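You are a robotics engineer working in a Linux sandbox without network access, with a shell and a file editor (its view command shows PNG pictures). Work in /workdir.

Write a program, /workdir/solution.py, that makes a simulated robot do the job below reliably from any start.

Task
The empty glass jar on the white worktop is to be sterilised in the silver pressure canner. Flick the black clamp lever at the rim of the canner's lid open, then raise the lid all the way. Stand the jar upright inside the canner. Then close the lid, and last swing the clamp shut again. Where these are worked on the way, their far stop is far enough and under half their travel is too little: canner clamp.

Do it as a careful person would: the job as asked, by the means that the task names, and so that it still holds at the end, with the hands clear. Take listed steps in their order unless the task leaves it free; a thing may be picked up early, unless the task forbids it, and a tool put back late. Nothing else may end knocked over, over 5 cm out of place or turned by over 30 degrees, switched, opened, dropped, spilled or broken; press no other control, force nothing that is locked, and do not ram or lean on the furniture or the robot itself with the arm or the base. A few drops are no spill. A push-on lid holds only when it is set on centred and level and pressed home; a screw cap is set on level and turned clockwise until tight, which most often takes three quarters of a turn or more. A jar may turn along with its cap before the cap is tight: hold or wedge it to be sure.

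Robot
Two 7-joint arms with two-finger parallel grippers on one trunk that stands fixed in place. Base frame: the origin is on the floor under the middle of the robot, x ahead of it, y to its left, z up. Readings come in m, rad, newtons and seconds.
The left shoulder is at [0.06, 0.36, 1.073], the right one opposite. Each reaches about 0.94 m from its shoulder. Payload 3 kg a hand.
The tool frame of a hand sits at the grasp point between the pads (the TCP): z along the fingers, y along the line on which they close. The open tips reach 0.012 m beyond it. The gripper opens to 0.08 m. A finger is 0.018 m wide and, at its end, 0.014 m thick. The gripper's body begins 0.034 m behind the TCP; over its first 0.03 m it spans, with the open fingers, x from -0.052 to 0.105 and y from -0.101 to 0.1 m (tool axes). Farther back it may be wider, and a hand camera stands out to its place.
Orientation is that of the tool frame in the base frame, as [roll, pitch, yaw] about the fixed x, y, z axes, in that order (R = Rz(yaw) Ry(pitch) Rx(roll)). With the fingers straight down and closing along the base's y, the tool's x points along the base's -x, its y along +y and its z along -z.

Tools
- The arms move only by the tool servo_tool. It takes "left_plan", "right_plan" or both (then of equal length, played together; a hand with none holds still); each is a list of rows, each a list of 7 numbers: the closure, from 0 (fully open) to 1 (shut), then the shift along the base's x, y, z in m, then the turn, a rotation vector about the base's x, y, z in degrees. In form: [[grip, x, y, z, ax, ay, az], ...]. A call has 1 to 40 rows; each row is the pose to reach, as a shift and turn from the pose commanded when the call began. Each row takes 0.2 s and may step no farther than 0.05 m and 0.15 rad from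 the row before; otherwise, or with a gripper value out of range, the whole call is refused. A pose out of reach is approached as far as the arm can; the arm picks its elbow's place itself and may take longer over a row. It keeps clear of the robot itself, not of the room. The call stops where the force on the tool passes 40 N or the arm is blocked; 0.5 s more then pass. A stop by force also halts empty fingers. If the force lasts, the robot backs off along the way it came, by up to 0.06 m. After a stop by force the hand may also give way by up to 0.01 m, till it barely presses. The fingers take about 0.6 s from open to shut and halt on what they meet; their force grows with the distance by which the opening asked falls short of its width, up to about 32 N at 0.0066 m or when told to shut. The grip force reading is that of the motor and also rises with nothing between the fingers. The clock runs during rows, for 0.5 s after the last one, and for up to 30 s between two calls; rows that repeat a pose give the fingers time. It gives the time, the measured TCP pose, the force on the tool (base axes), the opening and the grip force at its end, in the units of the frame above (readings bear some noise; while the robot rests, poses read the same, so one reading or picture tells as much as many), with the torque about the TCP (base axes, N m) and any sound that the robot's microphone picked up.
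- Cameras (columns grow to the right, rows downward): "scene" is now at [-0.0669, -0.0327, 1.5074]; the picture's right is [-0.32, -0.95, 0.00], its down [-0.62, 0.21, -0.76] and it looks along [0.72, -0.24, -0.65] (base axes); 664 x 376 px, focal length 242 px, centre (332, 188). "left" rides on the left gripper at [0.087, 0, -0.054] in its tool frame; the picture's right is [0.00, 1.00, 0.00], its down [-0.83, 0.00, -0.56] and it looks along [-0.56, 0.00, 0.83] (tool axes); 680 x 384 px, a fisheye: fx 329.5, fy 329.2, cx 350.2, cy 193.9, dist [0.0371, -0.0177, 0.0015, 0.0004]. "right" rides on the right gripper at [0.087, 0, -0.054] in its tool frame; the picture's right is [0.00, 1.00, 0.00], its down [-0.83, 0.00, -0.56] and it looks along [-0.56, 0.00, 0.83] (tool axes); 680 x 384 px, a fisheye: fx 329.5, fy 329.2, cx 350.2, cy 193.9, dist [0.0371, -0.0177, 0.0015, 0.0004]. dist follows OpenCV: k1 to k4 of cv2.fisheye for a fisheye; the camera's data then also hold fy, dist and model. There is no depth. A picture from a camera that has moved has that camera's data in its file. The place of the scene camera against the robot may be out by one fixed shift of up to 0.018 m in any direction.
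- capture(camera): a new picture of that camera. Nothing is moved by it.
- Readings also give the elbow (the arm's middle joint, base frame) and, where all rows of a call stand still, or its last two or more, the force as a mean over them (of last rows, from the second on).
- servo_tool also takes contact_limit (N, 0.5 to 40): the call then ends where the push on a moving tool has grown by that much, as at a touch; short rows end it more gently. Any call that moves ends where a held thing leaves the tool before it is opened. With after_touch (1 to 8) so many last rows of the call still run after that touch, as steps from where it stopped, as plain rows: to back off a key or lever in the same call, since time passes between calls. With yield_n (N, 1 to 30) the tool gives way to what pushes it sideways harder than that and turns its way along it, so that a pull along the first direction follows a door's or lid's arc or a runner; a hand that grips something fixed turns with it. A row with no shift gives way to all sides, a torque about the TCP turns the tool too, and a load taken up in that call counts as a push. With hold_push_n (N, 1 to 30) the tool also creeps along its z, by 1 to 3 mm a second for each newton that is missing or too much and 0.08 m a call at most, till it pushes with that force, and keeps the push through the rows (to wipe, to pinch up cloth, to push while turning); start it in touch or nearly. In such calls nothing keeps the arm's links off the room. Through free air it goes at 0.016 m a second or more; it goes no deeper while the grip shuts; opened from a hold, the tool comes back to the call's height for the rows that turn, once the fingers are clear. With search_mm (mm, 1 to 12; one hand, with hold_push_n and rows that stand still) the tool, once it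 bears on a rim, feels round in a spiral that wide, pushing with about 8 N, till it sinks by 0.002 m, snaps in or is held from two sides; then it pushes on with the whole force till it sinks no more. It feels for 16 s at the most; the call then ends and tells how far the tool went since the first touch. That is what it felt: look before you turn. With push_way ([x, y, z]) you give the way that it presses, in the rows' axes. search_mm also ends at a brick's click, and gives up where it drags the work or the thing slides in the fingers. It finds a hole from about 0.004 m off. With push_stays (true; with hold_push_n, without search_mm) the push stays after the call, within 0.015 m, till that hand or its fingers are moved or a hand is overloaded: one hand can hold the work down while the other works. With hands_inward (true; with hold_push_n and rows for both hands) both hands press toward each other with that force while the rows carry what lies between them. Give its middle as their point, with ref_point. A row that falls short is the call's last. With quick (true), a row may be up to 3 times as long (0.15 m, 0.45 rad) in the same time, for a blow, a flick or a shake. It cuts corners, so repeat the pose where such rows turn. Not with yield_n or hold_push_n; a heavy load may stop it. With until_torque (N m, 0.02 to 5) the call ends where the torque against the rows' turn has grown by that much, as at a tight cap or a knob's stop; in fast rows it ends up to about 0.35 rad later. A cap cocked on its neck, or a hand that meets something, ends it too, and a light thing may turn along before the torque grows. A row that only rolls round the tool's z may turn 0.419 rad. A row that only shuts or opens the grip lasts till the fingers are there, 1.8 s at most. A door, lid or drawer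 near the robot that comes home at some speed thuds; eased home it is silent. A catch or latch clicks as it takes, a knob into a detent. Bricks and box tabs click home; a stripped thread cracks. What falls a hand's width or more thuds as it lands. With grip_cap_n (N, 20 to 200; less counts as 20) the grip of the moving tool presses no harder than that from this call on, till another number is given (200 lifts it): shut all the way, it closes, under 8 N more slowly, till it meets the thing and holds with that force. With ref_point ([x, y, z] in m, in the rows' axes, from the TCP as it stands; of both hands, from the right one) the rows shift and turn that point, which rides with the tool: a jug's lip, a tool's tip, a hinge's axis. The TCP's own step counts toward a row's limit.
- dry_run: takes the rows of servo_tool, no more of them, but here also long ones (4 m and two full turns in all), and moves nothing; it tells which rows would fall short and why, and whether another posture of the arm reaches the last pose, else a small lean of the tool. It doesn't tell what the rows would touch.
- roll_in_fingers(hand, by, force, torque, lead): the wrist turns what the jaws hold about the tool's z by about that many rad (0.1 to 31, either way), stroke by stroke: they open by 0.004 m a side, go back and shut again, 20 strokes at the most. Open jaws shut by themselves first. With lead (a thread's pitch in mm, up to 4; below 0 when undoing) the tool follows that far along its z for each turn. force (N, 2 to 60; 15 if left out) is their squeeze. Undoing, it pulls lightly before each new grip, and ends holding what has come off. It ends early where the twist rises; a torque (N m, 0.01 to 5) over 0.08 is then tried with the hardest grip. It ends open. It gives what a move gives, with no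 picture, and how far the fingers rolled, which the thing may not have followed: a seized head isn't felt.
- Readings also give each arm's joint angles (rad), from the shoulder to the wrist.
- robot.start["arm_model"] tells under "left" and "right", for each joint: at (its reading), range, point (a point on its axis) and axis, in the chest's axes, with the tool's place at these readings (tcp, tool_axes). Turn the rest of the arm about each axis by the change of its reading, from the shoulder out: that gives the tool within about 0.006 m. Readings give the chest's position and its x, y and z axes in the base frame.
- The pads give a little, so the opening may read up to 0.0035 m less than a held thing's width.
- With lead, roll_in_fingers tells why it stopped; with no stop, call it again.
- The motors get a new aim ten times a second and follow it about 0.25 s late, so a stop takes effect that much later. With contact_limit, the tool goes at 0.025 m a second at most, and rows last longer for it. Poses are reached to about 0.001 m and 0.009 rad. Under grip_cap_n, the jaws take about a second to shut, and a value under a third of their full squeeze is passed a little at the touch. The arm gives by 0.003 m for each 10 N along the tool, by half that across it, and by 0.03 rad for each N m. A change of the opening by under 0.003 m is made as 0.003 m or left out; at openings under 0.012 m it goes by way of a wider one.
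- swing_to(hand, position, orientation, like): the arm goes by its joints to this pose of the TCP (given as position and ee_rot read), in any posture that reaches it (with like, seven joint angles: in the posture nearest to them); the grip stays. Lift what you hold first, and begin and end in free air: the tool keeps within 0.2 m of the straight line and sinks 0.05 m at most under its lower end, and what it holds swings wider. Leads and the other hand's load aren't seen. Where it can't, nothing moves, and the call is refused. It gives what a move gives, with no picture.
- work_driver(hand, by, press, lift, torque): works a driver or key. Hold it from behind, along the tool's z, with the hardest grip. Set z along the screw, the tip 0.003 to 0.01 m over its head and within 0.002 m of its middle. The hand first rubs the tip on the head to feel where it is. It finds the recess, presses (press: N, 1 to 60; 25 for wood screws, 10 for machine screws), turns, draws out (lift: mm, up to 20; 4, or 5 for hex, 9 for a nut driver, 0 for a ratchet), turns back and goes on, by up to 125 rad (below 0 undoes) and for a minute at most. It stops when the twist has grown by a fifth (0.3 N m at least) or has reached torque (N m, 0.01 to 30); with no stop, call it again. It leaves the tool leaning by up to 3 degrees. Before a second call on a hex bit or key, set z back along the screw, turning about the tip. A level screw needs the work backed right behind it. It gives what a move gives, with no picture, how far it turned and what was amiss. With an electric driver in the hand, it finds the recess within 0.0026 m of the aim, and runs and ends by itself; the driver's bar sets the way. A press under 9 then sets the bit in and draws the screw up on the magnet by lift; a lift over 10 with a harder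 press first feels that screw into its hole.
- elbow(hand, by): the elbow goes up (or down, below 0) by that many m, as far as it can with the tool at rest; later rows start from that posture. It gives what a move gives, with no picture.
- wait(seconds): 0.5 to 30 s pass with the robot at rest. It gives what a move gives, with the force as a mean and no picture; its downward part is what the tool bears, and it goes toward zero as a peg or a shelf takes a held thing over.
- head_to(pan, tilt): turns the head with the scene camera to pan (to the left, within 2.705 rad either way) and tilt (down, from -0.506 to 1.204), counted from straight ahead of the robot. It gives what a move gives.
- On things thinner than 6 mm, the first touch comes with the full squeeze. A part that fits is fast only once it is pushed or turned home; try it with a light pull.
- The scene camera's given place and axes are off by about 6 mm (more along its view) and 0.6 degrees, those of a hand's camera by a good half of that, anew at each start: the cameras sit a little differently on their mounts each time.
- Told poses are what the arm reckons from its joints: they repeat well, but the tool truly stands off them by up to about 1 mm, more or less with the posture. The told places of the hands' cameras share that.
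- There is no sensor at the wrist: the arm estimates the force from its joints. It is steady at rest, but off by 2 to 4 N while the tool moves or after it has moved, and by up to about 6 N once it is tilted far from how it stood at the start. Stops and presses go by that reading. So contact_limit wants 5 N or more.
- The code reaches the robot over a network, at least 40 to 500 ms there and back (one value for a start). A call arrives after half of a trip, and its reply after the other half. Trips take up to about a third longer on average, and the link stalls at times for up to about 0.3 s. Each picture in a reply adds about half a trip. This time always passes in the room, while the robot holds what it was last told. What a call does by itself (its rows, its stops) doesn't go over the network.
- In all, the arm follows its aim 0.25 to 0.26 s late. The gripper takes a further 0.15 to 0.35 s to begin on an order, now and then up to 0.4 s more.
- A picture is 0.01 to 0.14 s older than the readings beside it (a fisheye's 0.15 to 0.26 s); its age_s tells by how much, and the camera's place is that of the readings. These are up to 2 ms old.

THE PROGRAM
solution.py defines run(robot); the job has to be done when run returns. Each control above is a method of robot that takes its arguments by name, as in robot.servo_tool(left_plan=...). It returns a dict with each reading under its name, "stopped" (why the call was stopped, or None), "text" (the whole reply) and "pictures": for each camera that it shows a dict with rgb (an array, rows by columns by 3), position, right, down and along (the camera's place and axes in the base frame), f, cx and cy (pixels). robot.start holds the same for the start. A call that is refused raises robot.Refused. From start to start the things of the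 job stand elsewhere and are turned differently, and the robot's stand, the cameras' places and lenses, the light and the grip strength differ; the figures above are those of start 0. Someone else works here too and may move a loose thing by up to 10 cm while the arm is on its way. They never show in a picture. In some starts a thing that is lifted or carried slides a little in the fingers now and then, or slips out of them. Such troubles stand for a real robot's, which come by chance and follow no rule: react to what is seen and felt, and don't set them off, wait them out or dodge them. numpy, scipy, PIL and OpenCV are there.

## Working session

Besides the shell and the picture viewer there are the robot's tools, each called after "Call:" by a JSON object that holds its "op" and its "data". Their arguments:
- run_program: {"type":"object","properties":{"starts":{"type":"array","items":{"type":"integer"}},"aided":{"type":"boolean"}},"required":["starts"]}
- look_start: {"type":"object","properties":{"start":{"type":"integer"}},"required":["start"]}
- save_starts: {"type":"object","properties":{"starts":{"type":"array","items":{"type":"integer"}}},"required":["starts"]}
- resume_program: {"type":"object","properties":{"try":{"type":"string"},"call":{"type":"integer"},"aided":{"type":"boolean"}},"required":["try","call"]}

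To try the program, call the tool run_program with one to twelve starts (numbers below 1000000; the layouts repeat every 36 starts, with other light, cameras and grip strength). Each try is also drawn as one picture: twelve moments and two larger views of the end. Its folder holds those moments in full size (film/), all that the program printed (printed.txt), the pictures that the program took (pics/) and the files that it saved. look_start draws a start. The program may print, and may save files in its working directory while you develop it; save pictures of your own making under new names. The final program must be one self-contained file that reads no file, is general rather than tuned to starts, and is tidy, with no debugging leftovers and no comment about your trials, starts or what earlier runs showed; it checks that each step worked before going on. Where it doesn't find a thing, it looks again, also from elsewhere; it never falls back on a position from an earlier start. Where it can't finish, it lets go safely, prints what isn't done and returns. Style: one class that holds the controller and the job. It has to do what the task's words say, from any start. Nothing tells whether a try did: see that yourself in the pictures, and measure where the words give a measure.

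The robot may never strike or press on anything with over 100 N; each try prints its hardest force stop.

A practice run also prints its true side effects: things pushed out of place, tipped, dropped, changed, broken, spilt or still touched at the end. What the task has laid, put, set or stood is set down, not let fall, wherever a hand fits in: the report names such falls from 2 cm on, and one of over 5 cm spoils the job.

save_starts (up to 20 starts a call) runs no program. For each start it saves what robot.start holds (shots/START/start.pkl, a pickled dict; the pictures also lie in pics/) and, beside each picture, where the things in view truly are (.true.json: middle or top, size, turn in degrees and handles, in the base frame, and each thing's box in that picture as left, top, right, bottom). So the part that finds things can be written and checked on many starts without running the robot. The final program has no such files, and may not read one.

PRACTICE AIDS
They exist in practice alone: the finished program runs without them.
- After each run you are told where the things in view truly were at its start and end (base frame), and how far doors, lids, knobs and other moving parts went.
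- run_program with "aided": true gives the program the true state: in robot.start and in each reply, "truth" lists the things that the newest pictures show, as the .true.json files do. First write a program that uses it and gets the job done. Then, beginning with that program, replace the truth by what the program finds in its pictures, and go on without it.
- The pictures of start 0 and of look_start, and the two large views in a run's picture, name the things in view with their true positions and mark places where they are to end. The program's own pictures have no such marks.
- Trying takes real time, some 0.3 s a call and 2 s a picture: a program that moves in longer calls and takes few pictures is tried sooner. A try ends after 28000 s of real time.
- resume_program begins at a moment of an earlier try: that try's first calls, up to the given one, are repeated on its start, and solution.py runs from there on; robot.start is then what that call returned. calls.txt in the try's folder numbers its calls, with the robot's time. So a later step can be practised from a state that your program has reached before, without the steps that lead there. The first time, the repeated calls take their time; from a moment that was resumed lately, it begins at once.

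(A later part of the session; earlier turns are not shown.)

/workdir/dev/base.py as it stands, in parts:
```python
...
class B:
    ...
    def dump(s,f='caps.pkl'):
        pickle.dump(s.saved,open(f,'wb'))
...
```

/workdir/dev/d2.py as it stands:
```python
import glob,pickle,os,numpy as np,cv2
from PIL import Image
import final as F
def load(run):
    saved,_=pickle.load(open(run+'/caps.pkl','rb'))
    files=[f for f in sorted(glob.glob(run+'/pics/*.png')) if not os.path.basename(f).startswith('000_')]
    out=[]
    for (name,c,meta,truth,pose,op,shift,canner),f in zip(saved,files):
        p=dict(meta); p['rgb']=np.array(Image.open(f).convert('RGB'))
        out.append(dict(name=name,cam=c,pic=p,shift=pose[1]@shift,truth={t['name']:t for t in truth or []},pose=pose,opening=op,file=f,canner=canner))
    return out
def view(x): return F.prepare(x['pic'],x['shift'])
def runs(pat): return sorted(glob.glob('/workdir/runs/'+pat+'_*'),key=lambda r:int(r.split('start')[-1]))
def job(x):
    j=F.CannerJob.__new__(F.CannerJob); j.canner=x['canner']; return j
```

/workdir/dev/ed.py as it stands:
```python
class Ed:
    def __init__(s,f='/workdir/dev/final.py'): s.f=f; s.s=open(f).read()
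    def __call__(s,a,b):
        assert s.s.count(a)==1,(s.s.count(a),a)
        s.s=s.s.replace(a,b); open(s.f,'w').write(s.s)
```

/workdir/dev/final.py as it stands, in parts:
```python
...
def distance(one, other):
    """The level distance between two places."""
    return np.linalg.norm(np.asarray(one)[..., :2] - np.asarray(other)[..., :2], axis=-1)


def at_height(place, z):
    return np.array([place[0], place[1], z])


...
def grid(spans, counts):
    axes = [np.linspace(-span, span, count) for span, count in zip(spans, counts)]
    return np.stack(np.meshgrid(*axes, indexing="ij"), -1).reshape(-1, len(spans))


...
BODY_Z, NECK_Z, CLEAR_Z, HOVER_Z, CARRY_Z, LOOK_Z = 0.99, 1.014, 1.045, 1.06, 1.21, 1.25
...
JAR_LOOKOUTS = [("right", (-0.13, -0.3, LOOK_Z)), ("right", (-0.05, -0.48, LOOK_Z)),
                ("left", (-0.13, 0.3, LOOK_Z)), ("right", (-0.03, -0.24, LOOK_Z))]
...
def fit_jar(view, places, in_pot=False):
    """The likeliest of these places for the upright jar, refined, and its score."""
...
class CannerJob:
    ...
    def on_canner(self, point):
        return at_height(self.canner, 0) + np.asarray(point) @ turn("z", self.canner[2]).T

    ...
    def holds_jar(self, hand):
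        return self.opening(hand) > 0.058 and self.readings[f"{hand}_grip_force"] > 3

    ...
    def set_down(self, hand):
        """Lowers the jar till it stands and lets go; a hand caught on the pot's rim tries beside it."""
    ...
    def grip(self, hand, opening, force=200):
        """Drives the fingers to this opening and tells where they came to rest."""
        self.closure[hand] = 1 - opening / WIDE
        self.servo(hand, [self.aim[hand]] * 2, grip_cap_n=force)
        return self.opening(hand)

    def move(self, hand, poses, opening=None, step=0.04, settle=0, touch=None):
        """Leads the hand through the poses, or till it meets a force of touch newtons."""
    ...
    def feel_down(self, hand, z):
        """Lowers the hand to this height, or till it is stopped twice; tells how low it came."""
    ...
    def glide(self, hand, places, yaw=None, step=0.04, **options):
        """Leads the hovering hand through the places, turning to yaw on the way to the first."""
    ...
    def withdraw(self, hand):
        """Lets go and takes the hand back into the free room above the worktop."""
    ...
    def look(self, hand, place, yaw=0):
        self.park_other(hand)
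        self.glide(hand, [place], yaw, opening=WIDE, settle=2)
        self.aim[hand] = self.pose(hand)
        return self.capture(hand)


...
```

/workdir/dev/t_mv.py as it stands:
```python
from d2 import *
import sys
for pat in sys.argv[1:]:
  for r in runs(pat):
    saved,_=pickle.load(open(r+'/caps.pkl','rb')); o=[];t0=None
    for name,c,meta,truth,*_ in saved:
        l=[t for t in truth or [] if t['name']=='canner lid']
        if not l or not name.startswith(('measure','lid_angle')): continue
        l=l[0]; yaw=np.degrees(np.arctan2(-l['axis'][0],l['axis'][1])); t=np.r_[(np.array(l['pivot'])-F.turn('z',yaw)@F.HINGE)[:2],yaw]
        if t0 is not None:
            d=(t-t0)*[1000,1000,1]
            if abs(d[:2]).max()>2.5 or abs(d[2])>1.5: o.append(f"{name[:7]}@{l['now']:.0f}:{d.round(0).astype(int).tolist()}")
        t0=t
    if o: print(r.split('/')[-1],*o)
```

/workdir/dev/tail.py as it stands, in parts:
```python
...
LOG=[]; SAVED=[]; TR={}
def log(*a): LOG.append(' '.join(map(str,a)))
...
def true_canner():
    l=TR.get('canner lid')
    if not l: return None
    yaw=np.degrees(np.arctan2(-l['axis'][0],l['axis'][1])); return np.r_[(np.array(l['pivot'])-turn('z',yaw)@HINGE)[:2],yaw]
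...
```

Call:
{"op": "run_program", "data": {"starts": [0,5,15,24,27], "aided": true}}

```text
start 0: the program ran to its end; ended at 266 s after 119 calls; force stops 0; side effects: none; picture: runs/026_start0/film.png
truly, at the start (base frame, m): canner clamp middle [0.473, 0.04, 1.094], turned to 0.0 degrees (shut 0.0, open 90.0); canner lid middle [0.6, 0.04, 1.08], turned to -0.0 degrees (shut 0.0, open 100.0); cream jar middle [0.519, -0.175, 0.959], turned -78.0 degrees
truly, at the end (base frame, m): canner clamp middle [0.476, 0.035, 1.094], turned to 0.0 degrees (shut 0.0, open 90.0); canner lid middle [0.603, 0.04, 1.08], turned to -0.0 degrees (shut 0.0, open 100.0)
truly, parts that move: canner clamp turns from 0 (shut) to 90 (open) degrees: 0 at the start, 0 to 90 on the way, 0 at the end; canner lid turns from 0 (shut) to 100 (open) degrees: -0 at the start, -0 to 100 on the way, -0 at the end; canner vent turns from 0 (shut) to 50 (open) degrees: -0 at the start, -0 to 0.1 on the way, 0.1 at the end; kitchen scale tare button slides from 0 (shut) to 2 (open) mm: -0 at the start, -0 to -0 on the way, -0 at the end; baking right drawer slides from 0 (shut) to 345 (open) mm: 0 at the start, 0 to 0 on the way, 0 at the end; baking left drawer slides from 0 (shut) to 345 (open) mm: 0 at the start, 0 to 0 on the way, 0 at the end
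Done: the jar stands in the clamped canner

start 5: the program ran to its end; ended at 258 s after 109 calls; force stops 0; side effects: none; picture: runs/026_start5/film.png
truly, at the start (base frame, m): canner clamp middle [0.473, 0.055, 1.094], turned to 0.0 degrees (shut 0.0, open 90.0); canner lid middle [0.6, 0.055, 1.08], turned to -0.0 degrees (shut 0.0, open 100.0); cream jar middle [0.547, -0.215, 0.959], turned 24.0 degrees; canner vent middle [0.595, -0.005, 1.1], turned to -0.0 degrees (shut 0.0, open 50.0); allspice tin middle [0.859, -0.113, 1.391], turned -81.0 degrees; baking dresser right door middle [0.789, -0.304, 1.631], turned to 0.0 degrees (shut 0.0, open 105.0); nutmeg tin middle [0.856, -0.037, 1.391], turned -98.0 degrees
truly, at the end (base frame, m): canner clamp middle [0.475, 0.054, 1.094], turned to -0.0 degrees (shut 0.0, open 90.0); canner lid middle [0.602, 0.055, 1.08], turned to -0.0 degrees (shut 0.0, open 100.0)
truly, parts that move: canner clamp turns from 0 (shut) to 90 (open) degrees: 0 at the start, 0 to 89.7 on the way, -0 at the end; canner lid turns from 0 (shut) to 100 (open) degrees: -0 at the start, -0 to 100 on the way, -0 at the end; canner vent turns from 0 (shut) to 50 (open) degrees: -0 at the start, -0 to -0 on the way, 0 at the end; baking dresser right door turns from 0 (shut) to 105 (open) degrees: 0 at the start, 0 to 0 on the way, 0 at the end; kitchen scale tare button slides from 0 (shut) to 2 (open) mm: -0 at the start, -0 to -0 on the way, -0 at the end; baking left drawer slides from 0 (shut) to 345 (open) mm: 0 at the start, 0 to 0 on the way, 0 at the end; baking right drawer slides from 0 (shut) to 345 (open) mm: 0 at the start, 0 to 0 on the way, 0 at the end; baking dresser left door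 turns from 0 (shut) to 105 (open) degrees: 0 at the start, 0 to 0 on the way, 0 at the end
Could not stand the jar in the canner yet: the jar is no longer where it was seen
Done: the jar stands in the clamped canner

start 15: the program ran to its end; ended at 264 s after 117 calls; force stops 0; side effects: none; picture: runs/026_start15/film.png
truly, at the start (base frame, m): canner clamp middle [0.423, 0.049, 1.094], turned to 0.0 degrees (shut 0.0, open 90.0); canner lid middle [0.55, 0.049, 1.08], turned to -0.0 degrees (shut 0.0, open 100.0); cream jar middle [0.504, -0.178, 0.959], turned 174.0 degrees; canner vent middle [0.545, -0.011, 1.1], turned to -0.0 degrees (shut 0.0, open 50.0); baking dresser right door middle [0.739, -0.254, 1.631], turned to 0.0 degrees (shut 0.0, open 105.0); baking dresser left door middle [0.739, 0.104, 1.631], turned to 0.0 degrees (shut 0.0, open 105.0)
truly, at the end (base frame, m): canner clamp middle [0.423, 0.047, 1.094], turned to 0.0 degrees (shut 0.0, open 90.0); canner lid middle [0.55, 0.048, 1.08], turned to -0.0 degrees (shut 0.0, open 100.0); kitchen scale tare button middle [0.464, -0.385, 0.919], slid to -0.0 (shut 0.0, open 0.002)
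truly, parts that move: canner clamp turns from 0 (shut) to 90 (open) degrees: 0 at the start, 0 to 90 on the way, 0 at the end; canner lid turns from 0 (shut) to 100 (open) degrees: -0 at the start, -0 to 100 on the way, -0 at the end; canner vent turns from 0 (shut) to 50 (open) degrees: -0 at the start, -0 to 0.1 on the way, 0 at the end; baking dresser right door turns from 0 (shut) to 105 (open) degrees: 0 at the start, 0 to 0 on the way, 0 at the end; baking dresser left door turns from 0 (shut) to 105 (open) degrees: 0 at the start, 0 to 0 on the way, 0 at the end; kitchen scale tare button slides from 0 (shut) to 2 (open) mm: -0 at the start, -0 to -0 on the way, -0 at the end; baking right drawer slides from 0 (shut) to 345 (open) mm: 0 at the start, 0 to 0 on the way, 0 at the end; baking left drawer slides from 0 (shut) to 345 (open) mm: 0 at the start, 0 to 0 on the way, 0 at the end
Done: the jar stands in the clamped canner

start 24: the program ran to its end; ended at 295 s after 112 calls; force stops 0; side effects: none; picture: runs/026_start24/film.png
truly, at the start (base frame, m): canner clamp middle [0.473, 0.134, 1.094], turned to 0.0 degrees (shut 0.0, open 90.0); canner lid middle [0.6, 0.134, 1.08], turned to -0.0 degrees (shut 0.0, open 100.0); cream jar middle [0.526, -0.126, 0.959], turned -126.0 degrees; canner vent middle [0.595, 0.074, 1.1], turned to -0.0 degrees (shut 0.0, open 50.0); nutmeg tin middle [0.856, -0.087, 1.391], turned -98.0 degrees; cloves tin middle [0.856, -0.018, 1.391], turned -102.0 degrees; baking dresser left door middle [0.789, 0.004, 1.631], turned to 0.0 degrees (shut 0.0, open 105.0)
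truly, at the end (base frame, m): canner clamp middle [0.476, 0.128, 1.094], turned to 0.0 degrees (shut 0.0, open 90.0); canner lid middle [0.603, 0.133, 1.08], turned to -0.0 degrees (shut 0.0, open 100.0)
truly, parts that move: canner clamp turns from 0 (shut) to 90 (open) degrees: 0 at the start, 0 to 90 on the way, 0 at the end; canner lid turns from 0 (shut) to 100 (open) degrees: -0 at the start, -0 to 100 on the way, -0 at the end; canner vent turns from 0 (shut) to 50 (open) degrees: -0 at the start, -0 to 0.1 on the way, 0 at the end; baking dresser left door turns from 0 (shut) to 105 (open) degrees: 0 at the start, 0 to 0 on the way, 0 at the end; baking left drawer slides from 0 (shut) to 345 (open) mm: 0 at the start, 0 to 0 on the way, 0 at the end; kitchen scale tare button slides from 0 (shut) to 2 (open) mm: -0 at the start, -0 to -0 on the way, -0 at the end; baking right drawer slides from 0 (shut) to 345 (open) mm: 0 at the start, 0 to 0 on the way, 0 at the end
Could not stand the jar in the canner yet: stopped in row 3 (right hand): the held thing left the tool; the commanded pose is now the measured one
Done: the jar stands in the clamped canner

start 27: the program ran to its end; ended at 271 s after 121 calls; force stops 0; side effects: none; picture: runs/026_start27/film.png
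truly, at the start (base frame, m): canner clamp middle [0.473, 0.11, 1.094], turned to 0.0 degrees (shut 0.0, open 90.0); canner lid middle [0.6, 0.11, 1.08], turned to -0.0 degrees (shut 0.0, open 100.0); cream jar middle [0.616, -0.156, 0.959], turned 77.0 degrees
truly, at the end (base frame, m): canner clamp middle [0.475, 0.097, 1.094], turned to 0.0 degrees (shut 0.0, open 90.0); canner lid middle [0.602, 0.106, 1.08], turned to -0.0 degrees (shut 0.0, open 100.0)
truly, parts that move: canner clamp turns from 0 (shut) to 90 (open) degrees: 0 at the start, 0 to 90 on the way, 0 at the end; canner lid turns from 0 (shut) to 100 (open) degrees: -0 at the start, -0 to 100 on the way, -0 at the end; canner vent turns from 0 (shut) to 50 (open) degrees: -0 at the start, -0 to 0.1 on the way, 0.1 at the end; kitchen scale tare button slides from 0 (shut) to 2 (open) mm: -0 at the start, -0 to -0 on the way, -0 at the end; baking left drawer slides from 0 (shut) to 345 (open) mm: 0 at the start, 0 to 0 on the way, 0 at the end; baking right drawer slides from 0 (shut) to 345 (open) mm: 0 at the start, 0 to 0 on the way, 0 at the end; baking dresser left door turns from 0 (shut) to 105 (open) degrees: 0 at the start, 0 to 0 on the way, 0 at the end
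Done: the jar stands in the clamped canner
```

```bash
cd /workdir/dev; python summ.py 026 | cut -c1-260; for s in 0 15 27; do echo == $s; sed -n '/INJECTED/,/centre_over/p' ../runs/026_start$s/log.txt | grep -v "FIT\|park\|measure" | sed 's/ q \[.*\]//' | cut -c1-150; done
```

```text
start0 fit>0.57 other<0.41 e2.8 lever -0/0 88/90 88/90 -1/0 | jar m0.28 f0.78/1 s0.69/2 s0.61/2 m0.28 f0.63/2 s0.64/2 s0.56/4 m0.70/2 | rim 0.68/2 | lid 99/100 99/100 | set 1.016 1.016 1.029 1.029 | F10 !!feel_down<reach_round_body
       !!feel_down<reach_round_body 148.1 r [0.607, -0.144, 1.0] err [0.1, -0.5, 10.5] 0.4 F [-0.3, -0.5, 0.5] op 0.0801 0.0 stopped in row 1 (right hand): the force on the tool changed by as much 
       !!feel_down<reach_round_body 149.1 r [0.607, -0.143, 1.0] err [0.1, 0.2, 10.4] 0.5 F [-5.3, -3.5, 7.7] op 0.0801 0.1 stopped in row 1 (right hand): the force on the tool changed by as much a
    ~  stand_jar 113.0 r [0.608, -0.147, 1.044] err [0.9, -3.7, -0.1] 0.4 F [1.0, -7.8, -4.2] op 0.0653 32.2  
start5 fit>0.55 other<0.40 e2.4 lever -0/0 89/90 88/90 -1/-0 | jar m0.30 f0.81/2 s0.16 m0.31 f0.80/2 s0.70/0 s0.53/2 m0.73/1 | rim 0.69/3 | lid 99/100 99/100 | set 0.996 0.996 | F8 lower_by_knob<close_lid
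       PRINT Could not stand the jar in the canner yet: the jar is no longer where it was seen
start15 fit>0.62 other<0.37 e2.1 lever 0/0 89/90 90/90 -0/0 | jar m0.26 f0.77/1 s0.73/0 s0.56/0 m0.30 f0.83/2 s0.69/1 s0.51/2 m0.71/4 | rim 0.67/1 | lid 100/100 100/100 | set 1.017 1.017 0.996 0.996 | F11 open_lid
start24 fit>0.53 other<0.37 e3.9 lever -0/0 88/90 88/90 0/0 | jar m0.30 f0.82/2 s0.66/1 s0.53/2 m0.30 f0.81/3 s0.64/1 s0.54/2 m0.75/3 | rim 0.62/2 | lid 100/100 99.5/100 | set 0.999 0.999 | F7 lower_by_knob<close_lid
       !!pick_jar<stand_jar 126.4 r [0.526, -0.125, 1.044] err [-0.3, -0.1, 0.5] 0.2 F [-1.1, 3.8, -0.8] op 0.0585 0.1 stopped in row 3 (right hand): the held thing left the tool; the commanded pos
       PRINT Could not stand the jar in the canner yet: stopped in row 3 (right hand): the held thing left the tool; the commanded pose is now the measured one
       !!grip<reach_round_body 157.6 r [0.515, -0.123, 1.015] err [0.0, 0.3, 0.9] 0.2 F [-1.9, 2.0, 3.1] op 0.0688 29.5 stopped in row 2 (right hand): the held thing left the tool; the commanded po
    ~  lower_by_knob<close_lid 243.0 l [0.554, 0.13, 1.115] err [-2.5, -2.2, -0.3] 0.7 F [-4.5, -4.7, 1.8] op 0.0334 34.7  
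start27 fit>0.53 other<0.37 e2.9 lever -0/0 89/90 89/90 1/0 | jar m0.27 f0.79/2 s0.69/0 s0.55/2 m0.28 f0.56/2 s0.59/0 s0.53/1 m0.71/1 | rim 0.64/2 | lid 97/100 99/100 | set 1.036 1.018 1.028 1.028 | F9 open_lid
       !!feel_down<reach_round_body 153.2 r [0.655, -0.062, 1.001] err [-0.2, 0.0, 10.8] 0.6 F [0.0, -0.4, 3.7] op 0.08 0.1 stopped in row 1 (right hand): the force on the tool changed by as much a
       !!feel_down<reach_round_body 154.2 r [0.655, -0.062, 1.001] err [0.0, -0.3, 11.0] 0.1 F [0.7, -0.4, 1.8] op 0.08 0.1 stopped in row 1 (right hand): the force on the tool changed by as much a
    ~  grip<withdraw 62.6 l [0.593, 0.108, 1.192] err [1.9, -0.1, 3.7] 0.2 F [-0.6, -0.7, 0.1] op 0.0634 0.0  
    ~  stand_jar 116.2 r [0.656, -0.066, 1.043] err [1.4, -3.1, -0.6] 0.3 F [2.9, -7.5, -2.1] op 0.0684 28.0  
    ~  lower_by_knob<close_lid 224.6 l [0.553, 0.102, 1.115] err [-2.8, -1.6, -1.0] 0.2 F [-6.7, -1.4, 0.0] op 0.0336 29.6  
== 0
INJECTED (0, -0.18)
find_jar<stand_jar 133.9 r [0.481, -0.265, 1.25] err [0.5, -0.4, -0.2] 0.4 F [1.5, 0.1, -1.1] op 0.0801 0.0  
   JAR find_jar<stand_jar score 0.63 [0.607, -0.143] err [0.3, 1.6] ([0.607, -0.145, 0.959], 0)
pick_jar<load_jar 139.6 r [0.607, -0.144, 1.061] err [-0.6, -0.9, 0.8] 0.4 F [-0.6, 0.2, -2.0] op 0.0801 0.2  
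pick_jar<load_jar 140.6 r [0.607, -0.144, 1.06] err [-0.6, -0.7, 0.0] 0.4 F [-0.2, -0.4, -1.3] op 0.0801 0.0  
   JAR sight_jar<pick_jar score 0.64 [0.607, -0.143] err [-0.2, 1.6] ([0.607, -0.145, 0.959], 0)
pick_jar<load_jar 141.7 r [0.607, -0.144, 1.045] err [-0.2, -0.7, 0.2] 0.3 F [-1.8, -1.2, -1.6] op 0.0801 0.0  
feel_down<pick_jar 143.5 r [0.606, -0.144, 1.014] err [-0.5, -0.6, -0.1] 0.4 F [-0.3, 0.5, -0.1] op 0.0801 0.1  
   JAR sight_jar<pick_jar score 0.56 [0.607, -0.141] err [-0.2, 3.6] ([0.607, -0.145, 0.959], 0)
grip<reach_round_body 145.1 r [0.606, -0.144, 1.014] err [-0.5, -0.5, 0.1] 0.4 F [-0.2, 0.4, -0.2] op 0.0699 0.0  
grip<reach_round_body 146.5 r [0.606, -0.144, 1.014] err [-0.5, -0.5, 0.1] 0.4 F [-0.2, 0.4, -0.3] op 0.0801 0.1  
!!feel_down<reach_round_body 148.1 r [0.607, -0.144, 1.0] err [0.1, -0.5, 10.5] 0.4 F [-0.3, -0.5, 0.5] op 0.0801 0.0 stopped in row 1 (right hand): t
!!feel_down<reach_round_body 149.1 r [0.607, -0.143, 1.0] err [0.1, 0.2, 10.4] 0.5 F [-5.3, -3.5, 7.7] op 0.0801 0.1 stopped in row 1 (right hand): th
reach_round_body<pick_jar 149.9 r [0.606, -0.144, 1.013] err [-0.5, -0.1, -0.6] 0.3 F [0.2, 0.3, -1.2] op 0.0801 0.1  
grip<pick_jar 151.8 r [0.606, -0.143, 1.014] err [-0.6, -0.0, -0.5] 0.4 F [0.4, -0.2, -0.8] op 0.0666 32.4  
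pick_jar<load_jar 152.9 r [0.606, -0.144, 1.044] err [-0.3, -0.7, -0.3] 0.5 F [0.9, -1.4, -6.8] op 0.0653 28.0  
load_jar<stand_jar 155.1 r [0.591, -0.182, 1.21] err [-0.9, -0.5, -0.5] 0.4 F [1.1, 1.7, -5.1] op 0.0653 28.2  
centre_over_pot<load_jar 157.7 r [0.602, 0.039, 1.21] err [-0.5, -0.1, -0.2] 0.4 F [-0.6, -0.2, -3.7] op 0.0653 28.0  
== 15
INJECTED (-0.11, -0.13)
find_jar<stand_jar 135.3 r [0.424, -0.254, 1.25] err [-0.4, 1.0, -0.5] 0.3 F [-0.3, 0.3, -2.6] op 0.08 0.0  
   JAR find_jar<stand_jar score 0.83 [0.441, -0.085] err [-1.0, 1.3] ([0.442, -0.086, 0.959], 0)
pick_jar<load_jar 140.4 r [0.441, -0.085, 1.06] err [-0.1, -0.1, 0.1] 0.1 F [-0.3, -0.4, -2.3] op 0.08 0.0  
   JAR sight_jar<pick_jar score 0.69 [0.442, -0.085] err [-0.5, 0.8] ([0.442, -0.086, 0.959], 0)
pick_jar<load_jar 141.7 r [0.442, -0.085, 1.045] err [0.4, -0.1, -0.3] 0.1 F [1.1, -1.4, -1.6] op 0.08 0.0  
feel_down<pick_jar 143.6 r [0.442, -0.085, 1.014] err [0.4, -0.2, -0.3] 0.3 F [0.1, 0.2, -1.6] op 0.08 0.0  
   JAR sight_jar<pick_jar score 0.51 [0.441, -0.085] err [-1.5, 0.8] ([0.442, -0.086, 0.959], 0)
grip<reach_round_body 145.3 r [0.442, -0.085, 1.014] err [0.4, -0.1, 0.1] 0.2 F [0.3, 0.1, -1.4] op 0.0705 1.2  
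grip<reach_round_body 146.5 r [0.442, -0.085, 1.014] err [0.4, -0.1, 0.1] 0.2 F [0.1, 0.2, -1.6] op 0.08 0.1  
feel_down<reach_round_body 148.1 r [0.442, -0.086, 0.99] err [0.5, -0.8, 0.2] 0.3 F [-0.7, -3.6, -1.9] op 0.08 0.1  
grip<pick_jar 149.5 r [0.441, -0.086, 0.99] err [-0.7, -0.7, 0.1] 0.2 F [-0.5, -3.6, -1.9] op 0.0772 29.0  
pick_jar<load_jar 150.7 r [0.441, -0.086, 1.02] err [-0.1, -0.7, 0.3] 0.2 F [-1.2, -2.2, -7.1] op 0.0772 28.8  
load_jar<stand_jar 153.3 r [0.441, -0.174, 1.21] err [-0.0, -0.8, 0.1] 0.2 F [1.4, -1.7, -5.4] op 0.0772 29.1  
centre_over_pot<load_jar 156.1 r [0.548, 0.047, 1.21] err [-0.4, -0.4, 0.5] 0.1 F [0.3, 0.4, -4.5] op 0.0772 28.7  
== 27
INJECTED (0.04, -0.17)
find_jar<stand_jar 138.2 r [0.495, -0.203, 1.251] err [-0.0, 0.2, 0.7] 0.3 F [-1.1, -0.1, -0.2] op 0.08 0.0  
   JAR find_jar<stand_jar score 0.56 [0.657, -0.06] err [1.6, 1.6] ([0.655, -0.062, 0.959], 0)
pick_jar<load_jar 143.9 r [0.592, -0.115, 1.069] err [-0.6, -0.0, -0.6] 0.1 F [-1.1, -1.3, 0.2] op 0.08 0.0  
pick_jar<load_jar 145.4 r [0.656, -0.061, 1.059] err [-0.3, -0.2, -0.6] 0.2 F [-0.1, -0.2, 1.1] op 0.08 0.0  
   JAR sight_jar<pick_jar score 0.59 [0.655, -0.062] err [0.1, 0.1] ([0.655, -0.062, 0.959], 0)
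pick_jar<load_jar 146.5 r [0.654, -0.062, 1.044] err [-0.6, 0.0, -1.1] 0.2 F [0.0, 0.9, 3.0] op 0.08 0.0  
feel_down<pick_jar 148.3 r [0.655, -0.062, 1.013] err [-0.2, -0.4, -0.7] 0.2 F [-0.3, -0.4, 1.4] op 0.08 0.1  
   JAR sight_jar<pick_jar score 0.53 [0.655, -0.061] err [-0.4, 0.6] ([0.655, -0.062, 0.959], 0)
grip<reach_round_body 150.2 r [0.655, -0.062, 1.015] err [-0.2, -0.4, 1.0] 0.1 F [-0.3, -0.2, 2.2] op 0.0696 27.4  
grip<reach_round_body 151.6 r [0.655, -0.062, 1.014] err [-0.4, -0.4, 0.1] 0.1 F [-0.8, 0.1, 1.7] op 0.08 0.0  
!!feel_down<reach_round_body 153.2 r [0.655, -0.062, 1.001] err [-0.2, 0.0, 10.8] 0.6 F [0.0, -0.4, 3.7] op 0.08 0.1 stopped in row 1 (right hand): th
!!feel_down<reach_round_body 154.2 r [0.655, -0.062, 1.001] err [0.0, -0.3, 11.0] 0.1 F [0.7, -0.4, 1.8] op 0.08 0.1 stopped in row 1 (right hand): th
reach_round_body<pick_jar 155.0 r [0.655, -0.062, 1.014] err [-0.1, -0.4, -0.2] 0.1 F [0.1, -0.9, 1.6] op 0.08 0.0  
grip<pick_jar 156.9 r [0.655, -0.062, 1.016] err [0.1, -0.2, 1.8] 0.3 F [-1.0, 0.0, 3.5] op 0.0686 29.8  
pick_jar<load_jar 158.0 r [0.655, -0.062, 1.043] err [0.0, -0.1, -1.4] 0.2 F [-1.3, -0.8, -5.2] op 0.0682 28.4  
load_jar<stand_jar 160.4 r [0.593, -0.115, 1.21] err [0.3, 0.1, -0.1] 0.2 F [0.2, -0.4, -1.0] op 0.0682 28.1  
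centre_over_pot<load_jar 163.0 r [0.602, 0.106, 1.21] err [-0.4, 0.6, 0.4] 0.2 F [-0.9, 1.3, -1.6] op 0.0682 28.3  
```

```bash
cd /workdir; cat > dev/inj.py <<'E'

class Inj(Dev):
    def __init__(s,robot):
        super().__init__(robot); s.n=Counter(); s.mode=MODES[min(MODES,key=lambda y:abs(y-true_canner()[1]))]; log('MODE',s.mode)
        if 'nocanner' in s.mode: s.canner=None
    def hit(s,k,*ns):
        s.n[k]+=1; h=k in s.mode and s.n[k] in ns
        if h: log('PRINT INJECT',k,s.n[k])
        return h
    def measure_canner(s):
        if s.hit('nocanner',1,2): return False
        return super().measure_canner()
    def swing_clamp(s,goal):
        if s.hit('clamp',1): s.canner=s.canner+[0,0.02,0]
        if 'clamp' in s.mode and s.n['clamp']==3: s.canner=s.canner+[0.0,-0.04,0]
        super().swing_clamp(goal)
    def take_knob(s,angle):
        keep=s.canner
        if s.hit('knob',1,3): s.canner=s.canner+[0,0.025,0]
        try: super().take_knob(angle)
        finally: s.canner=keep
    def pinch_edge(s):
        super().pinch_edge()
        if s.hit('pinch',1,3): raise RuntimeError('injected pinch')
    def lead_by_edge(s,goal):
        if s.hit('lead',1,3):
            super().lead_by_edge(70); raise RuntimeError('injected lead')
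        super().lead_by_edge(goal)
    def lid_angle(s):
        a=super().lid_angle()
        if s.hit('lidangle',1,4): raise RuntimeError('injected lid angle')
        return a
    def centre_over_pot(s,h):
        super().centre_over_pot(h)
        if s.hit('rim',1): raise RuntimeError('injected rim')
        if 'rim' in s.mode: s.canner=s.canner+[*(0.011*s.aim[h][1][:2,1]),0]
    def find_jar(s):
        if s.hit('jar',1):
            for hand,off in JAR_LOOKOUTS:
                lookout=s.on_canner(off); places=(s.canner[0]-0.025,lookout[1])+grid((0.225,0.3),(151,201)); places=places[distance(places,s.canner)>0.15]
                fit_jar(s.look(hand,lookout),places)
            raise RuntimeError('injected jar')
        return super().find_jar()
MODES={0.04:['nocanner','clamp','jar'],0.204:['knob','rim'],0.097:['pinch','lidangle'],0.326:['lead','rim','jar']}
def run(robot):
    try: Inj(robot).run()
    finally:
        pickle.dump((SAVED,[]),open('caps.pkl','wb')); open('log.txt','w').write('\n'.join(LOG))
E
cat dev/final.py dev/tail.py dev/inj.py > solution.py
```

```text
(no output)
```

Call:
{"op": "run_program", "data": {"starts": [0,29,34,20], "aided": true}}

```text
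start 0: the program ran to its end; ended at 310 s after 142 calls; force stops 0; side effects: none; picture: runs/027_start0/film.png
truly, at the start (base frame, m): canner clamp middle [0.473, 0.04, 1.094], turned to 0.0 degrees (shut 0.0, open 90.0); canner lid middle [0.6, 0.04, 1.08], turned to -0.0 degrees (shut 0.0, open 100.0); cream jar middle [0.519, -0.175, 0.959], turned -78.0 degrees
truly, at the end (base frame, m): canner clamp middle [0.475, 0.029, 1.094], turned to 0.0 degrees (shut 0.0, open 90.0); canner lid middle [0.602, 0.035, 1.08], turned to -0.0 degrees (shut 0.0, open 100.0)
truly, parts that move: canner clamp turns from 0 (shut) to 90 (open) degrees: 0 at the start, 0 to 90 on the way, 0 at the end; canner lid turns from 0 (shut) to 100 (open) degrees: -0 at the start, -0 to 100 on the way, -0 at the end; canner vent turns from 0 (shut) to 50 (open) degrees: -0 at the start, -0 to -0 on the way, 0 at the end; kitchen scale tare button slides from 0 (shut) to 2 (open) mm: -0 at the start, -0 to -0 on the way, -0 at the end; baking right drawer slides from 0 (shut) to 345 (open) mm: 0 at the start, 0 to 0 on the way, 0 at the end; baking dresser right door turns from 0 (shut) to 105 (open) degrees: 0 at the start, 0 to 0 on the way, 0 at the end; baking left drawer slides from 0 (shut) to 345 (open) mm: 0 at the start, 0 to 0 on the way, 0 at the end
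Could not open the clamp yet: the fingers ran into the clamp
Could not stand the jar in the canner yet: injected jar
Could not shut the clamp yet: the fingers missed the clamp
Done: the jar stands in the clamped canner

start 29: the program ran to its end; ended at 380 s after 170 calls; force stops 0; side effects: none; picture: runs/027_start29/film.png
truly, at the start (base frame, m): canner clamp middle [0.423, 0.204, 1.094], turned to 0.0 degrees (shut 0.0, open 90.0); canner lid middle [0.55, 0.204, 1.08], turned to -0.0 degrees (shut 0.0, open 100.0); cream jar middle [0.479, -0.147, 0.959], turned -94.0 degrees; canner vent middle [0.545, 0.144, 1.1], turned to -0.0 degrees (shut 0.0, open 50.0); cinnamon tin middle [0.809, 0.23, 1.391], turned -85.0 degrees; baking dresser left door middle [0.739, 0.104, 1.631], turned to 0.0 degrees (shut 0.0, open 105.0); ginger tin middle [0.808, 0.156, 1.391], turned -76.0 degrees
truly, at the end (base frame, m): canner clamp middle [0.426, 0.194, 1.094], turned to -0.0 degrees (shut 0.0, open 90.0); canner lid middle [0.553, 0.2, 1.08], turned to -0.0 degrees (shut 0.0, open 100.0); kitchen scale tare button middle [0.464, -0.385, 0.919], slid to -0.0 (shut 0.0, open 0.002); canner vent middle [0.551, 0.14, 1.1], turned to 0.1 degrees (shut 0.0, open 50.0)
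truly, parts that move: canner clamp turns from 0 (shut) to 90 (open) degrees: 0 at the start, 0 to 90 on the way, -0 at the end; canner lid turns from 0 (shut) to 100 (open) degrees: -0 at the start, -0 to 100 on the way, -0 at the end; canner vent turns from 0 (shut) to 50 (open) degrees: -0 at the start, -0 to 0.1 on the way, 0.1 at the end; baking dresser left door turns from 0 (shut) to 105 (open) degrees: 0 at the start, 0 to 0 on the way, 0 at the end; kitchen scale tare button slides from 0 (shut) to 2 (open) mm: -0 at the start, -0 to -0 on the way, -0 at the end; baking left drawer slides from 0 (shut) to 345 (open) mm: 0 at the start, 0 to 0 on the way, 0 at the end; baking right drawer slides from 0 (shut) to 345 (open) mm: 0 at the start, 0 to 0 on the way, 0 at the end
Could not raise the lid yet: the fingers ran into the lid
Could not stand the jar in the canner yet: injected rim
Could not close the lid yet: the fingers ran into the lid
Done: the jar stands in the clamped canner

start 34: the program ran to its end; ended at 508 s after 186 calls; force stops 0; side effects: none; picture: runs/027_start34/film.png
truly, at the start (base frame, m): canner clamp middle [0.523, 0.097, 1.094], turned to 0.0 degrees (shut 0.0, open 90.0); canner lid middle [0.65, 0.097, 1.08], turned to -0.0 degrees (shut 0.0, open 100.0); cream jar middle [0.568, -0.128, 0.959], turned -27.0 degrees
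truly, at the end (base frame, m): canner clamp middle [0.529, 0.074, 1.094], turned to -0.0 degrees (shut 0.0, open 90.0); canner lid middle [0.656, 0.089, 1.08], turned to -0.0 degrees (shut 0.0, open 100.0)
truly, parts that move: canner clamp turns from 0 (shut) to 90 (open) degrees: 0 at the start, 0 to 90 on the way, -0 at the end; canner lid turns from 0 (shut) to 100 (open) degrees: -0 at the start, -0 to 100 on the way, -0 at the end; canner vent turns from 0 (shut) to 50 (open) degrees: -0 at the start, -0 to 0.1 on the way, 0.1 at the end; kitchen scale tare button slides from 0 (shut) to 2 (open) mm: -0 at the start, -0 to -0 on the way, -0 at the end; baking right drawer slides from 0 (shut) to 345 (open) mm: 0 at the start, 0 to 0 on the way, 0 at the end; baking left drawer slides from 0 (shut) to 345 (open) mm: 0 at the start, 0 to 0 on the way, 0 at the end
Could not raise the lid yet: injected pinch
Could not raise the lid yet: injected lid angle
Could not stand the jar in the canner yet: stopped in row 3 (right hand): the held thing left the tool; the commanded pose is now the measured one
Could not close the lid yet: injected lid angle
Could not close the lid yet: injected pinch
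Done: the jar stands in the clamped canner

start 20: the program ran to its end; ended at 489 s after 213 calls; force stops 1, the hardest at 40 N; side effects: none; picture: runs/027_start20/film.png
truly, at the start (base frame, m): canner clamp middle [0.423, 0.326, 1.094], turned to 0.0 degrees (shut 0.0, open 90.0); canner lid middle [0.55, 0.326, 1.08], turned to -0.0 degrees (shut 0.0, open 100.0); cream jar middle [0.5, -0.117, 0.959], turned 120.0 degrees; canner vent middle [0.545, 0.266, 1.1], turned to -0.0 degrees (shut 0.0, open 50.0); ginger tin middle [0.808, 0.156, 1.391], turned -76.0 degrees; baking dresser left door middle [0.739, 0.104, 1.631], turned to 0.0 degrees (shut 0.0, open 105.0); mustard tin middle [0.808, -0.212, 1.391], turned -88.0 degrees
truly, at the end (base frame, m): canner clamp middle [0.423, 0.321, 1.094], turned to 0.0 degrees (shut 0.0, open 90.0); canner lid middle [0.55, 0.325, 1.08], turned to -0.0 degrees (shut 0.0, open 100.0); canner vent middle [0.547, 0.265, 1.1], turned to 0.1 degrees (shut 0.0, open 50.0); kitchen scale tare button middle [0.464, -0.385, 0.919], slid to -0.0 (shut 0.0, open 0.002); pressure canner middle [0.546, 0.325, 0.985], turned -88.0 degrees
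truly, parts that move: canner clamp turns from 0 (shut) to 90 (open) degrees: 0 at the start, 0 to 90 on the way, 0 at the end; canner lid turns from 0 (shut) to 100 (open) degrees: -0 at the start, -0 to 100 on the way, -0 at the end; canner vent turns from 0 (shut) to 50 (open) degrees: -0 at the start, -0 to 0.1 on the way, 0.1 at the end; baking dresser left door turns from 0 (shut) to 105 (open) degrees: 0 at the start, 0 to 0 on the way, 0 at the end; kitchen scale tare button slides from 0 (shut) to 2 (open) mm: -0 at the start, -0 to -0 on the way, -0 at the end; baking left drawer slides from 0 (shut) to 345 (open) mm: 0 at the start, 0 to 0 on the way, 0 at the end; baking right drawer slides from 0 (shut) to 345 (open) mm: 0 at the start, 0 to 0 on the way, 0 at the end; sifter crank turns from 0 (shut) to 360 (open) degrees: 0 at the start, 0 to 0 on the way, 0 at the end
Could not raise the lid yet: injected lead
Could not raise the lid yet: injected lead
Could not stand the jar in the canner yet: injected jar
Could not stand the jar in the canner yet: injected rim
Done: the jar stands in the clamped canner
```

```bash
cd /workdir/dev; python summ.py 027 | cut -c1-330; python t_mv.py 027; grep -n -B4 -A8 "^!!.*passe\|^!!.*40" ../runs/027_start20/log.txt | grep -v FIT | cut -c1-250 | head -40
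```

```text
start0 fit>0.53 other<0.40 e2.6 lever -0/0 -1/0 88/90 88/90 87/90 -1/0 | jar m0.30 f0.73/0 f0.82/1 f0.29 f0.52/0 m0.29 f0.75/1 s0.71/1 s0.53/4 m0.71/2 | rim 0.70/1 | lid 99/100 99/100 | set 0.996 0.996 | F9 open_lid
       !!reach_in<swing_clamp 27.6 l [0.471, 0.06, 1.124] err [0.2, 0.1, 16.5] 0.3 F [-0.1, 0.6, 1.7] op 0.04 0.1 stopped in row 1 (left hand): the force on the tool changed by as much as was asked
       !!reach_in<swing_clamp 28.7 l [0.471, 0.06, 1.124] err [-0.0, -0.0, 16.5] 0.5 F [-0.1, 0.8, 1.3] op 0.04 0.1 stopped in row 1 (left hand): the force on the tool changed by as much as was ask
       PRINT Could not open the clamp yet: the fingers ran into the clamp
       PRINT Could not stand the jar in the canner yet: injected jar
       PRINT Could not shut the clamp yet: the fingers missed the clamp
    ~  grip<withdraw 98.1 l [0.593, 0.038, 1.19] err [3.1, 0.4, 1.9] 0.4 F [-0.8, -1.8, 0.3] op 0.0634 0.0  
start20 fit>0.56 other<0.41 e2.5 lever -1/0 87/90 88/90 87/90 87/90 -1/0 | jar m0.31 f0.85/1 f0.59/1 f0.36 f0.83/1 m0.32 f0.83/1 s0.74/1 s0.61/2 m0.30 f0.83/0 s0.75/1 s0.59/1 m0.75/3 | rim 0.58/1 0.56/1 | lid 99.5/100 99.5/100 | set 0.99 0.99 1.034 1.034 1.036 1.035 1.028 1.025 | F9 open_lid
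       PRINT Could not raise the lid yet: injected lead
       PRINT Could not raise the lid yet: injected lead
       PRINT Could not stand the jar in the canner yet: injected jar
       PRINT Could not stand the jar in the canner yet: injected rim
     joint margin [0.47 0.44 0.4  0.48 0.61 0.54 0.14]
start29 fit>0.54 other<0.39 e3.5 lever 0/0 89/90 89/90 89/90 0/-0 | jar m0.30 f0.85/2 s0.64/1 s0.54/1 m0.31 f0.84/3 s0.66/1 s0.57/1 m0.73/1 m0.70/1 | rim 0.58/1 0.57/1 | lid 99/100 99/100 99/100 99/100 | set 0.989 0.989 1.029 1.03 1.036 1.035 1.021 0.996 | F8 swing_clamp<swing_clamp
       !!reach_in<take_knob 46.3 l [0.503, 0.225, 1.131] err [0.1, -0.3, 25.8] 0.4 F [0.1, -0.4, 1.5] op 0.0596 0.1 stopped in row 2 (left hand): the force on the tool changed by as much as was ask
       !!reach_in<take_knob 47.3 l [0.503, 0.225, 1.131] err [-0.0, -0.3, 25.6] 0.3 F [0.3, -0.6, 1.4] op 0.0598 0.8 stopped in row 1 (left hand): the force on the tool changed by as much as was as
       PRINT Could not raise the lid yet: the fingers ran into the lid
       PRINT Could not stand the jar in the canner yet: injected rim
       !!reach_in<take_knob 257.2 l [0.541, 0.226, 1.216] err [-0.7, -0.3, 27.7] 0.3 F [0.9, -1.1, 2.1] op 0.0601 0.0 stopped in row 2 (left hand): the force on the tool changed by as much as was a
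       !!reach_in<take_knob 258.3 l [0.542, 0.226, 1.215] err [0.4, -0.4, 26.7] 0.3 F [0.0, -0.5, 1.6] op 0.0601 0.1 stopped in row 1 (left hand): the force on the tool changed by as much as was as
       PRINT Could not close the lid yet: the fingers ran into the lid
    ~  grip<withdraw 96.9 l [0.544, 0.203, 1.191] err [2.4, 0.5, 2.5] 0.3 F [1.1, 0.5, -0.8] op 0.0634 0.2  
    ~  grip<lead_by_edge 264.2 r [0.531, 0.107, 1.162] err [-1.9, -0.3, -3.2] 0.6 F [0.6, 0.3, -4.0] op 0.0317 1.0  
    ~  lead_by_edge<lead_by_edge 270.0 r [0.703, 0.116, 1.245] err [-1.2, -0.3, -3.5] 0.6 F [-0.1, -1.3, 0.9] op 0.0312 0.2  
start34 fit>0.58 other<0.41 e4.2 lever -0/0 88/90 88/90 88/90 0/-0 | jar m0.30 m0.29 f0.77/2 s0.67/2 s0.51/1 m0.31 f0.80/2 s0.67/1 s0.52/1 m0.68/2 m0.67/6 m0.68/6 | rim 0.61/2 | lid 99/100 98.5/100 99/100 98/100 98/100 98/100 98.5/100 | set 0.997 0.997 | F10 open_lid
       PRINT Could not raise the lid yet: injected pinch
       PRINT Could not raise the lid yet: injected lid angle
       !!pick_jar<load_jar 247.3 r [0.567, -0.128, 1.02] err [0.1, -0.3, -0.2] 0.2 F [1.0, -0.7, -0.2] op 0.0673 0.0 stopped in row 3 (right hand): the held thing left the tool; the commanded pose 
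       PRINT Could not stand the jar in the canner yet: stopped in row 3 (right hand): the held thing left the tool; the commanded pose is now the measured one
       PRINT Could not close the lid yet: injected lid angle
       PRINT Could not close the lid yet: injected pinch
027_start0 measure@-0:[1, -2, 2]
027_start29 measure@-0:[1, -2, 2] measure@-0:[3, -1, -1]
027_start34 measure@-0:[1, -1, 2] lid_ang@100:[0, -2, 2] lid_ang@100:[1, -3, 2]
194-centre_over_pot<centre_over_pot 382.1 l [0.549, 0.322, 1.21] err [-0.8, -0.3, 0.2] 0.2 F [-1.4, -2.1, -3.4] op 0.0739 45.4 q [-0.45, -0.26, 0.46, 1.96, 0.12, 1.41, 0.82]  
196-load_jar<stand_jar 385.0 l [0.546, 0.338, 1.045] err [-0.1, 0.2, -0.2] 0.2 F [-2.2, -1.1, -2.4] op 0.0739 44.9 q [-0.43, -0.17, 0.46, 2.31, 0.09, 0.98, 0.81]  
197-set_down<load_jar 386.0 l [0.546, 0.338, 1.045] err [-0.1, 0.1, -0.2] 0.2 F [-2.2, -1.1, -2.3] op 0.0739 45.1 q [-0.43, -0.17, 0.46, 2.31, 0.09, 0.98, 0.81]  
198:!!feel_down<set_down 387.3 l [0.545, 0.338, 1.034] err [-0.8, 0.4, 54.5] 0.4 F [-0.5, -1.4, -4.0] op 0.0739 44.4 q [-0.43, -0.16, 0.47, 2.33, 0.08, 0.96, 0.82] stopped in row 1 (left hand): the force on the tool passed its limit at 40 N (the read
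199-!!feel_down<set_down 388.4 l [0.546, 0.337, 1.034] err [-0.2, -0.4, 53.7] 0.5 F [0.4, -2.1, -3.4] op 0.0739 45.3 q [-0.43, -0.15, 0.47, 2.33, 0.08, 0.96, 0.82] stopped in row 1 (left hand): the force on the tool changed by as much as was asked; t
200-set_down<load_jar 389.4 l [0.541, 0.342, 1.045] err [-1.6, 0.9, 0.0] 0.4 F [-0.3, -2.1, -2.8] op 0.0739 44.6 q [-0.43, -0.18, 0.45, 2.33, 0.1, 0.98, 0.79]  
201-!!feel_down<set_down 390.7 l [0.541, 0.342, 1.036] err [-1.4, 1.4, 55.8] 0.4 F [-0.4, -0.8, -2.9] op 0.0739 45.3 q [-0.43, -0.17, 0.45, 2.34, 0.09, 0.96, 0.79] stopped in row 1 (left hand): the force on the tool changed by as much as was asked; t
202-!!feel_down<set_down 391.8 l [0.541, 0.341, 1.035] err [-1.2, 0.6, 55.1] 0.6 F [-0.4, -0.6, -1.8] op 0.0739 44.7 q [-0.43, -0.17, 0.45, 2.34, 0.09, 0.96, 0.8] stopped in row 1 (left hand): the force on the tool changed by as much as was asked; th
203-set_down<load_jar 392.7 l [0.55, 0.334, 1.045] err [0.3, 0.2, -0.3] 0.6 F [-0.8, -0.9, -3.7] op 0.0739 45.0 q [-0.42, -0.16, 0.46, 2.31, 0.09, 0.97, 0.81]  
204-!!feel_down<set_down 394.4 l [0.55, 0.334, 1.028] err [0.4, 0.3, 48.5] 0.5 F [-1.0, -1.1, -3.5] op 0.0739 45.0 q [-0.42, -0.14, 0.46, 2.33, 0.08, 0.93, 0.82] stopped in row 1 (left hand): the force on the tool changed by as much as was asked; the
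205-!!feel_down<set_down 395.5 l [0.55, 0.333, 1.025] err [0.7, -0.7, 44.9] 0.3 F [1.4, -4.4, -3.9] op 0.0739 44.8 q [-0.42, -0.13, 0.46, 2.33, 0.08, 0.92, 0.83] stopped in row 1 (left hand): the force on the tool changed by as much as was asked; the
206-grip<withdraw 397.1 l [0.551, 0.333, 1.025] err [0.1, 0.0, 0.2] 0.0 F [-1.0, -2.4, -0.5] op 0.08 0.2 q [-0.42, -0.13, 0.46, 2.33, 0.08, 0.92, 0.83]  
```

```bash
cd /workdir/dev; cat > e8.py <<'E'
from ed import Ed
rep=Ed()
rep("self.grip(hand, 0.07)","self.grip(hand, 0.072)")
rep('''        for aside in (0, 0.005, -0.005):
            self.move(hand, [(place, turned), (place + aside * turned[:, 1], turned)])
            if self.feel_down(hand, self.grasp_z - 0.01) < self.grasp_z + 0.03:
                break
        self.withdraw(hand)
''','''        for aside in (0, 0.005, -0.005, 0.01, -0.01):
            self.move(hand, [(place, turned), (place + aside * turned[:, 1], turned)])
            if self.feel_down(hand, self.grasp_z - 0.01) < self.grasp_z + 0.03:
                self.withdraw(hand)
                return
        raise RuntimeError("the hand is stopped before the jar stands")
''')
rep('''            self.glide(hand, [at_height(spot, CARRY_Z), spot], step=0.03)
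        except RuntimeError:
            if self.holds_jar(hand):
                self.glide(hand, [at_height(self.aim[hand][0], CARRY_Z), *way_up[::-1]], step=0.03)
                self.set_down(hand)
            raise
        self.set_down(hand)
''','''            self.glide(hand, [at_height(spot, CARRY_Z), spot], step=0.03)
            self.set_down(hand)
        except RuntimeError:
            if self.holds_jar(hand):
                self.glide(hand, [at_height(self.aim[hand][0], CARRY_Z), *way_up[::-1]], step=0.03)
                self.set_down(hand)
            raise
''')
E
python e8.py; cd ..; python - <<'E'
s=open('dev/inj.py').read()
s=s.replace("if s.hit('rim',1): raise RuntimeError('injected rim')\n        if 'rim' in s.mode: s.canner=s.canner+[*(0.011*s.aim[h][1][:2,1]),0]","s.n['r']+=1; s.canner=s.canner+[*((0.024 if s.n['r']==1 else -0.012)*s.aim[h][1][:2,1]),0]")
s=s.replace("MODES={0.04:['nocanner','clamp','jar'],0.204:['knob','rim'],0.097:['pinch','lidangle'],0.326:['lead','rim','jar']}","MODES={0.04:[]}")
open('dev/inj2.py','w').write(s)
E
cat dev/final.py dev/tail.py dev/inj2.py > solution.py
```

```text
(no output)
```

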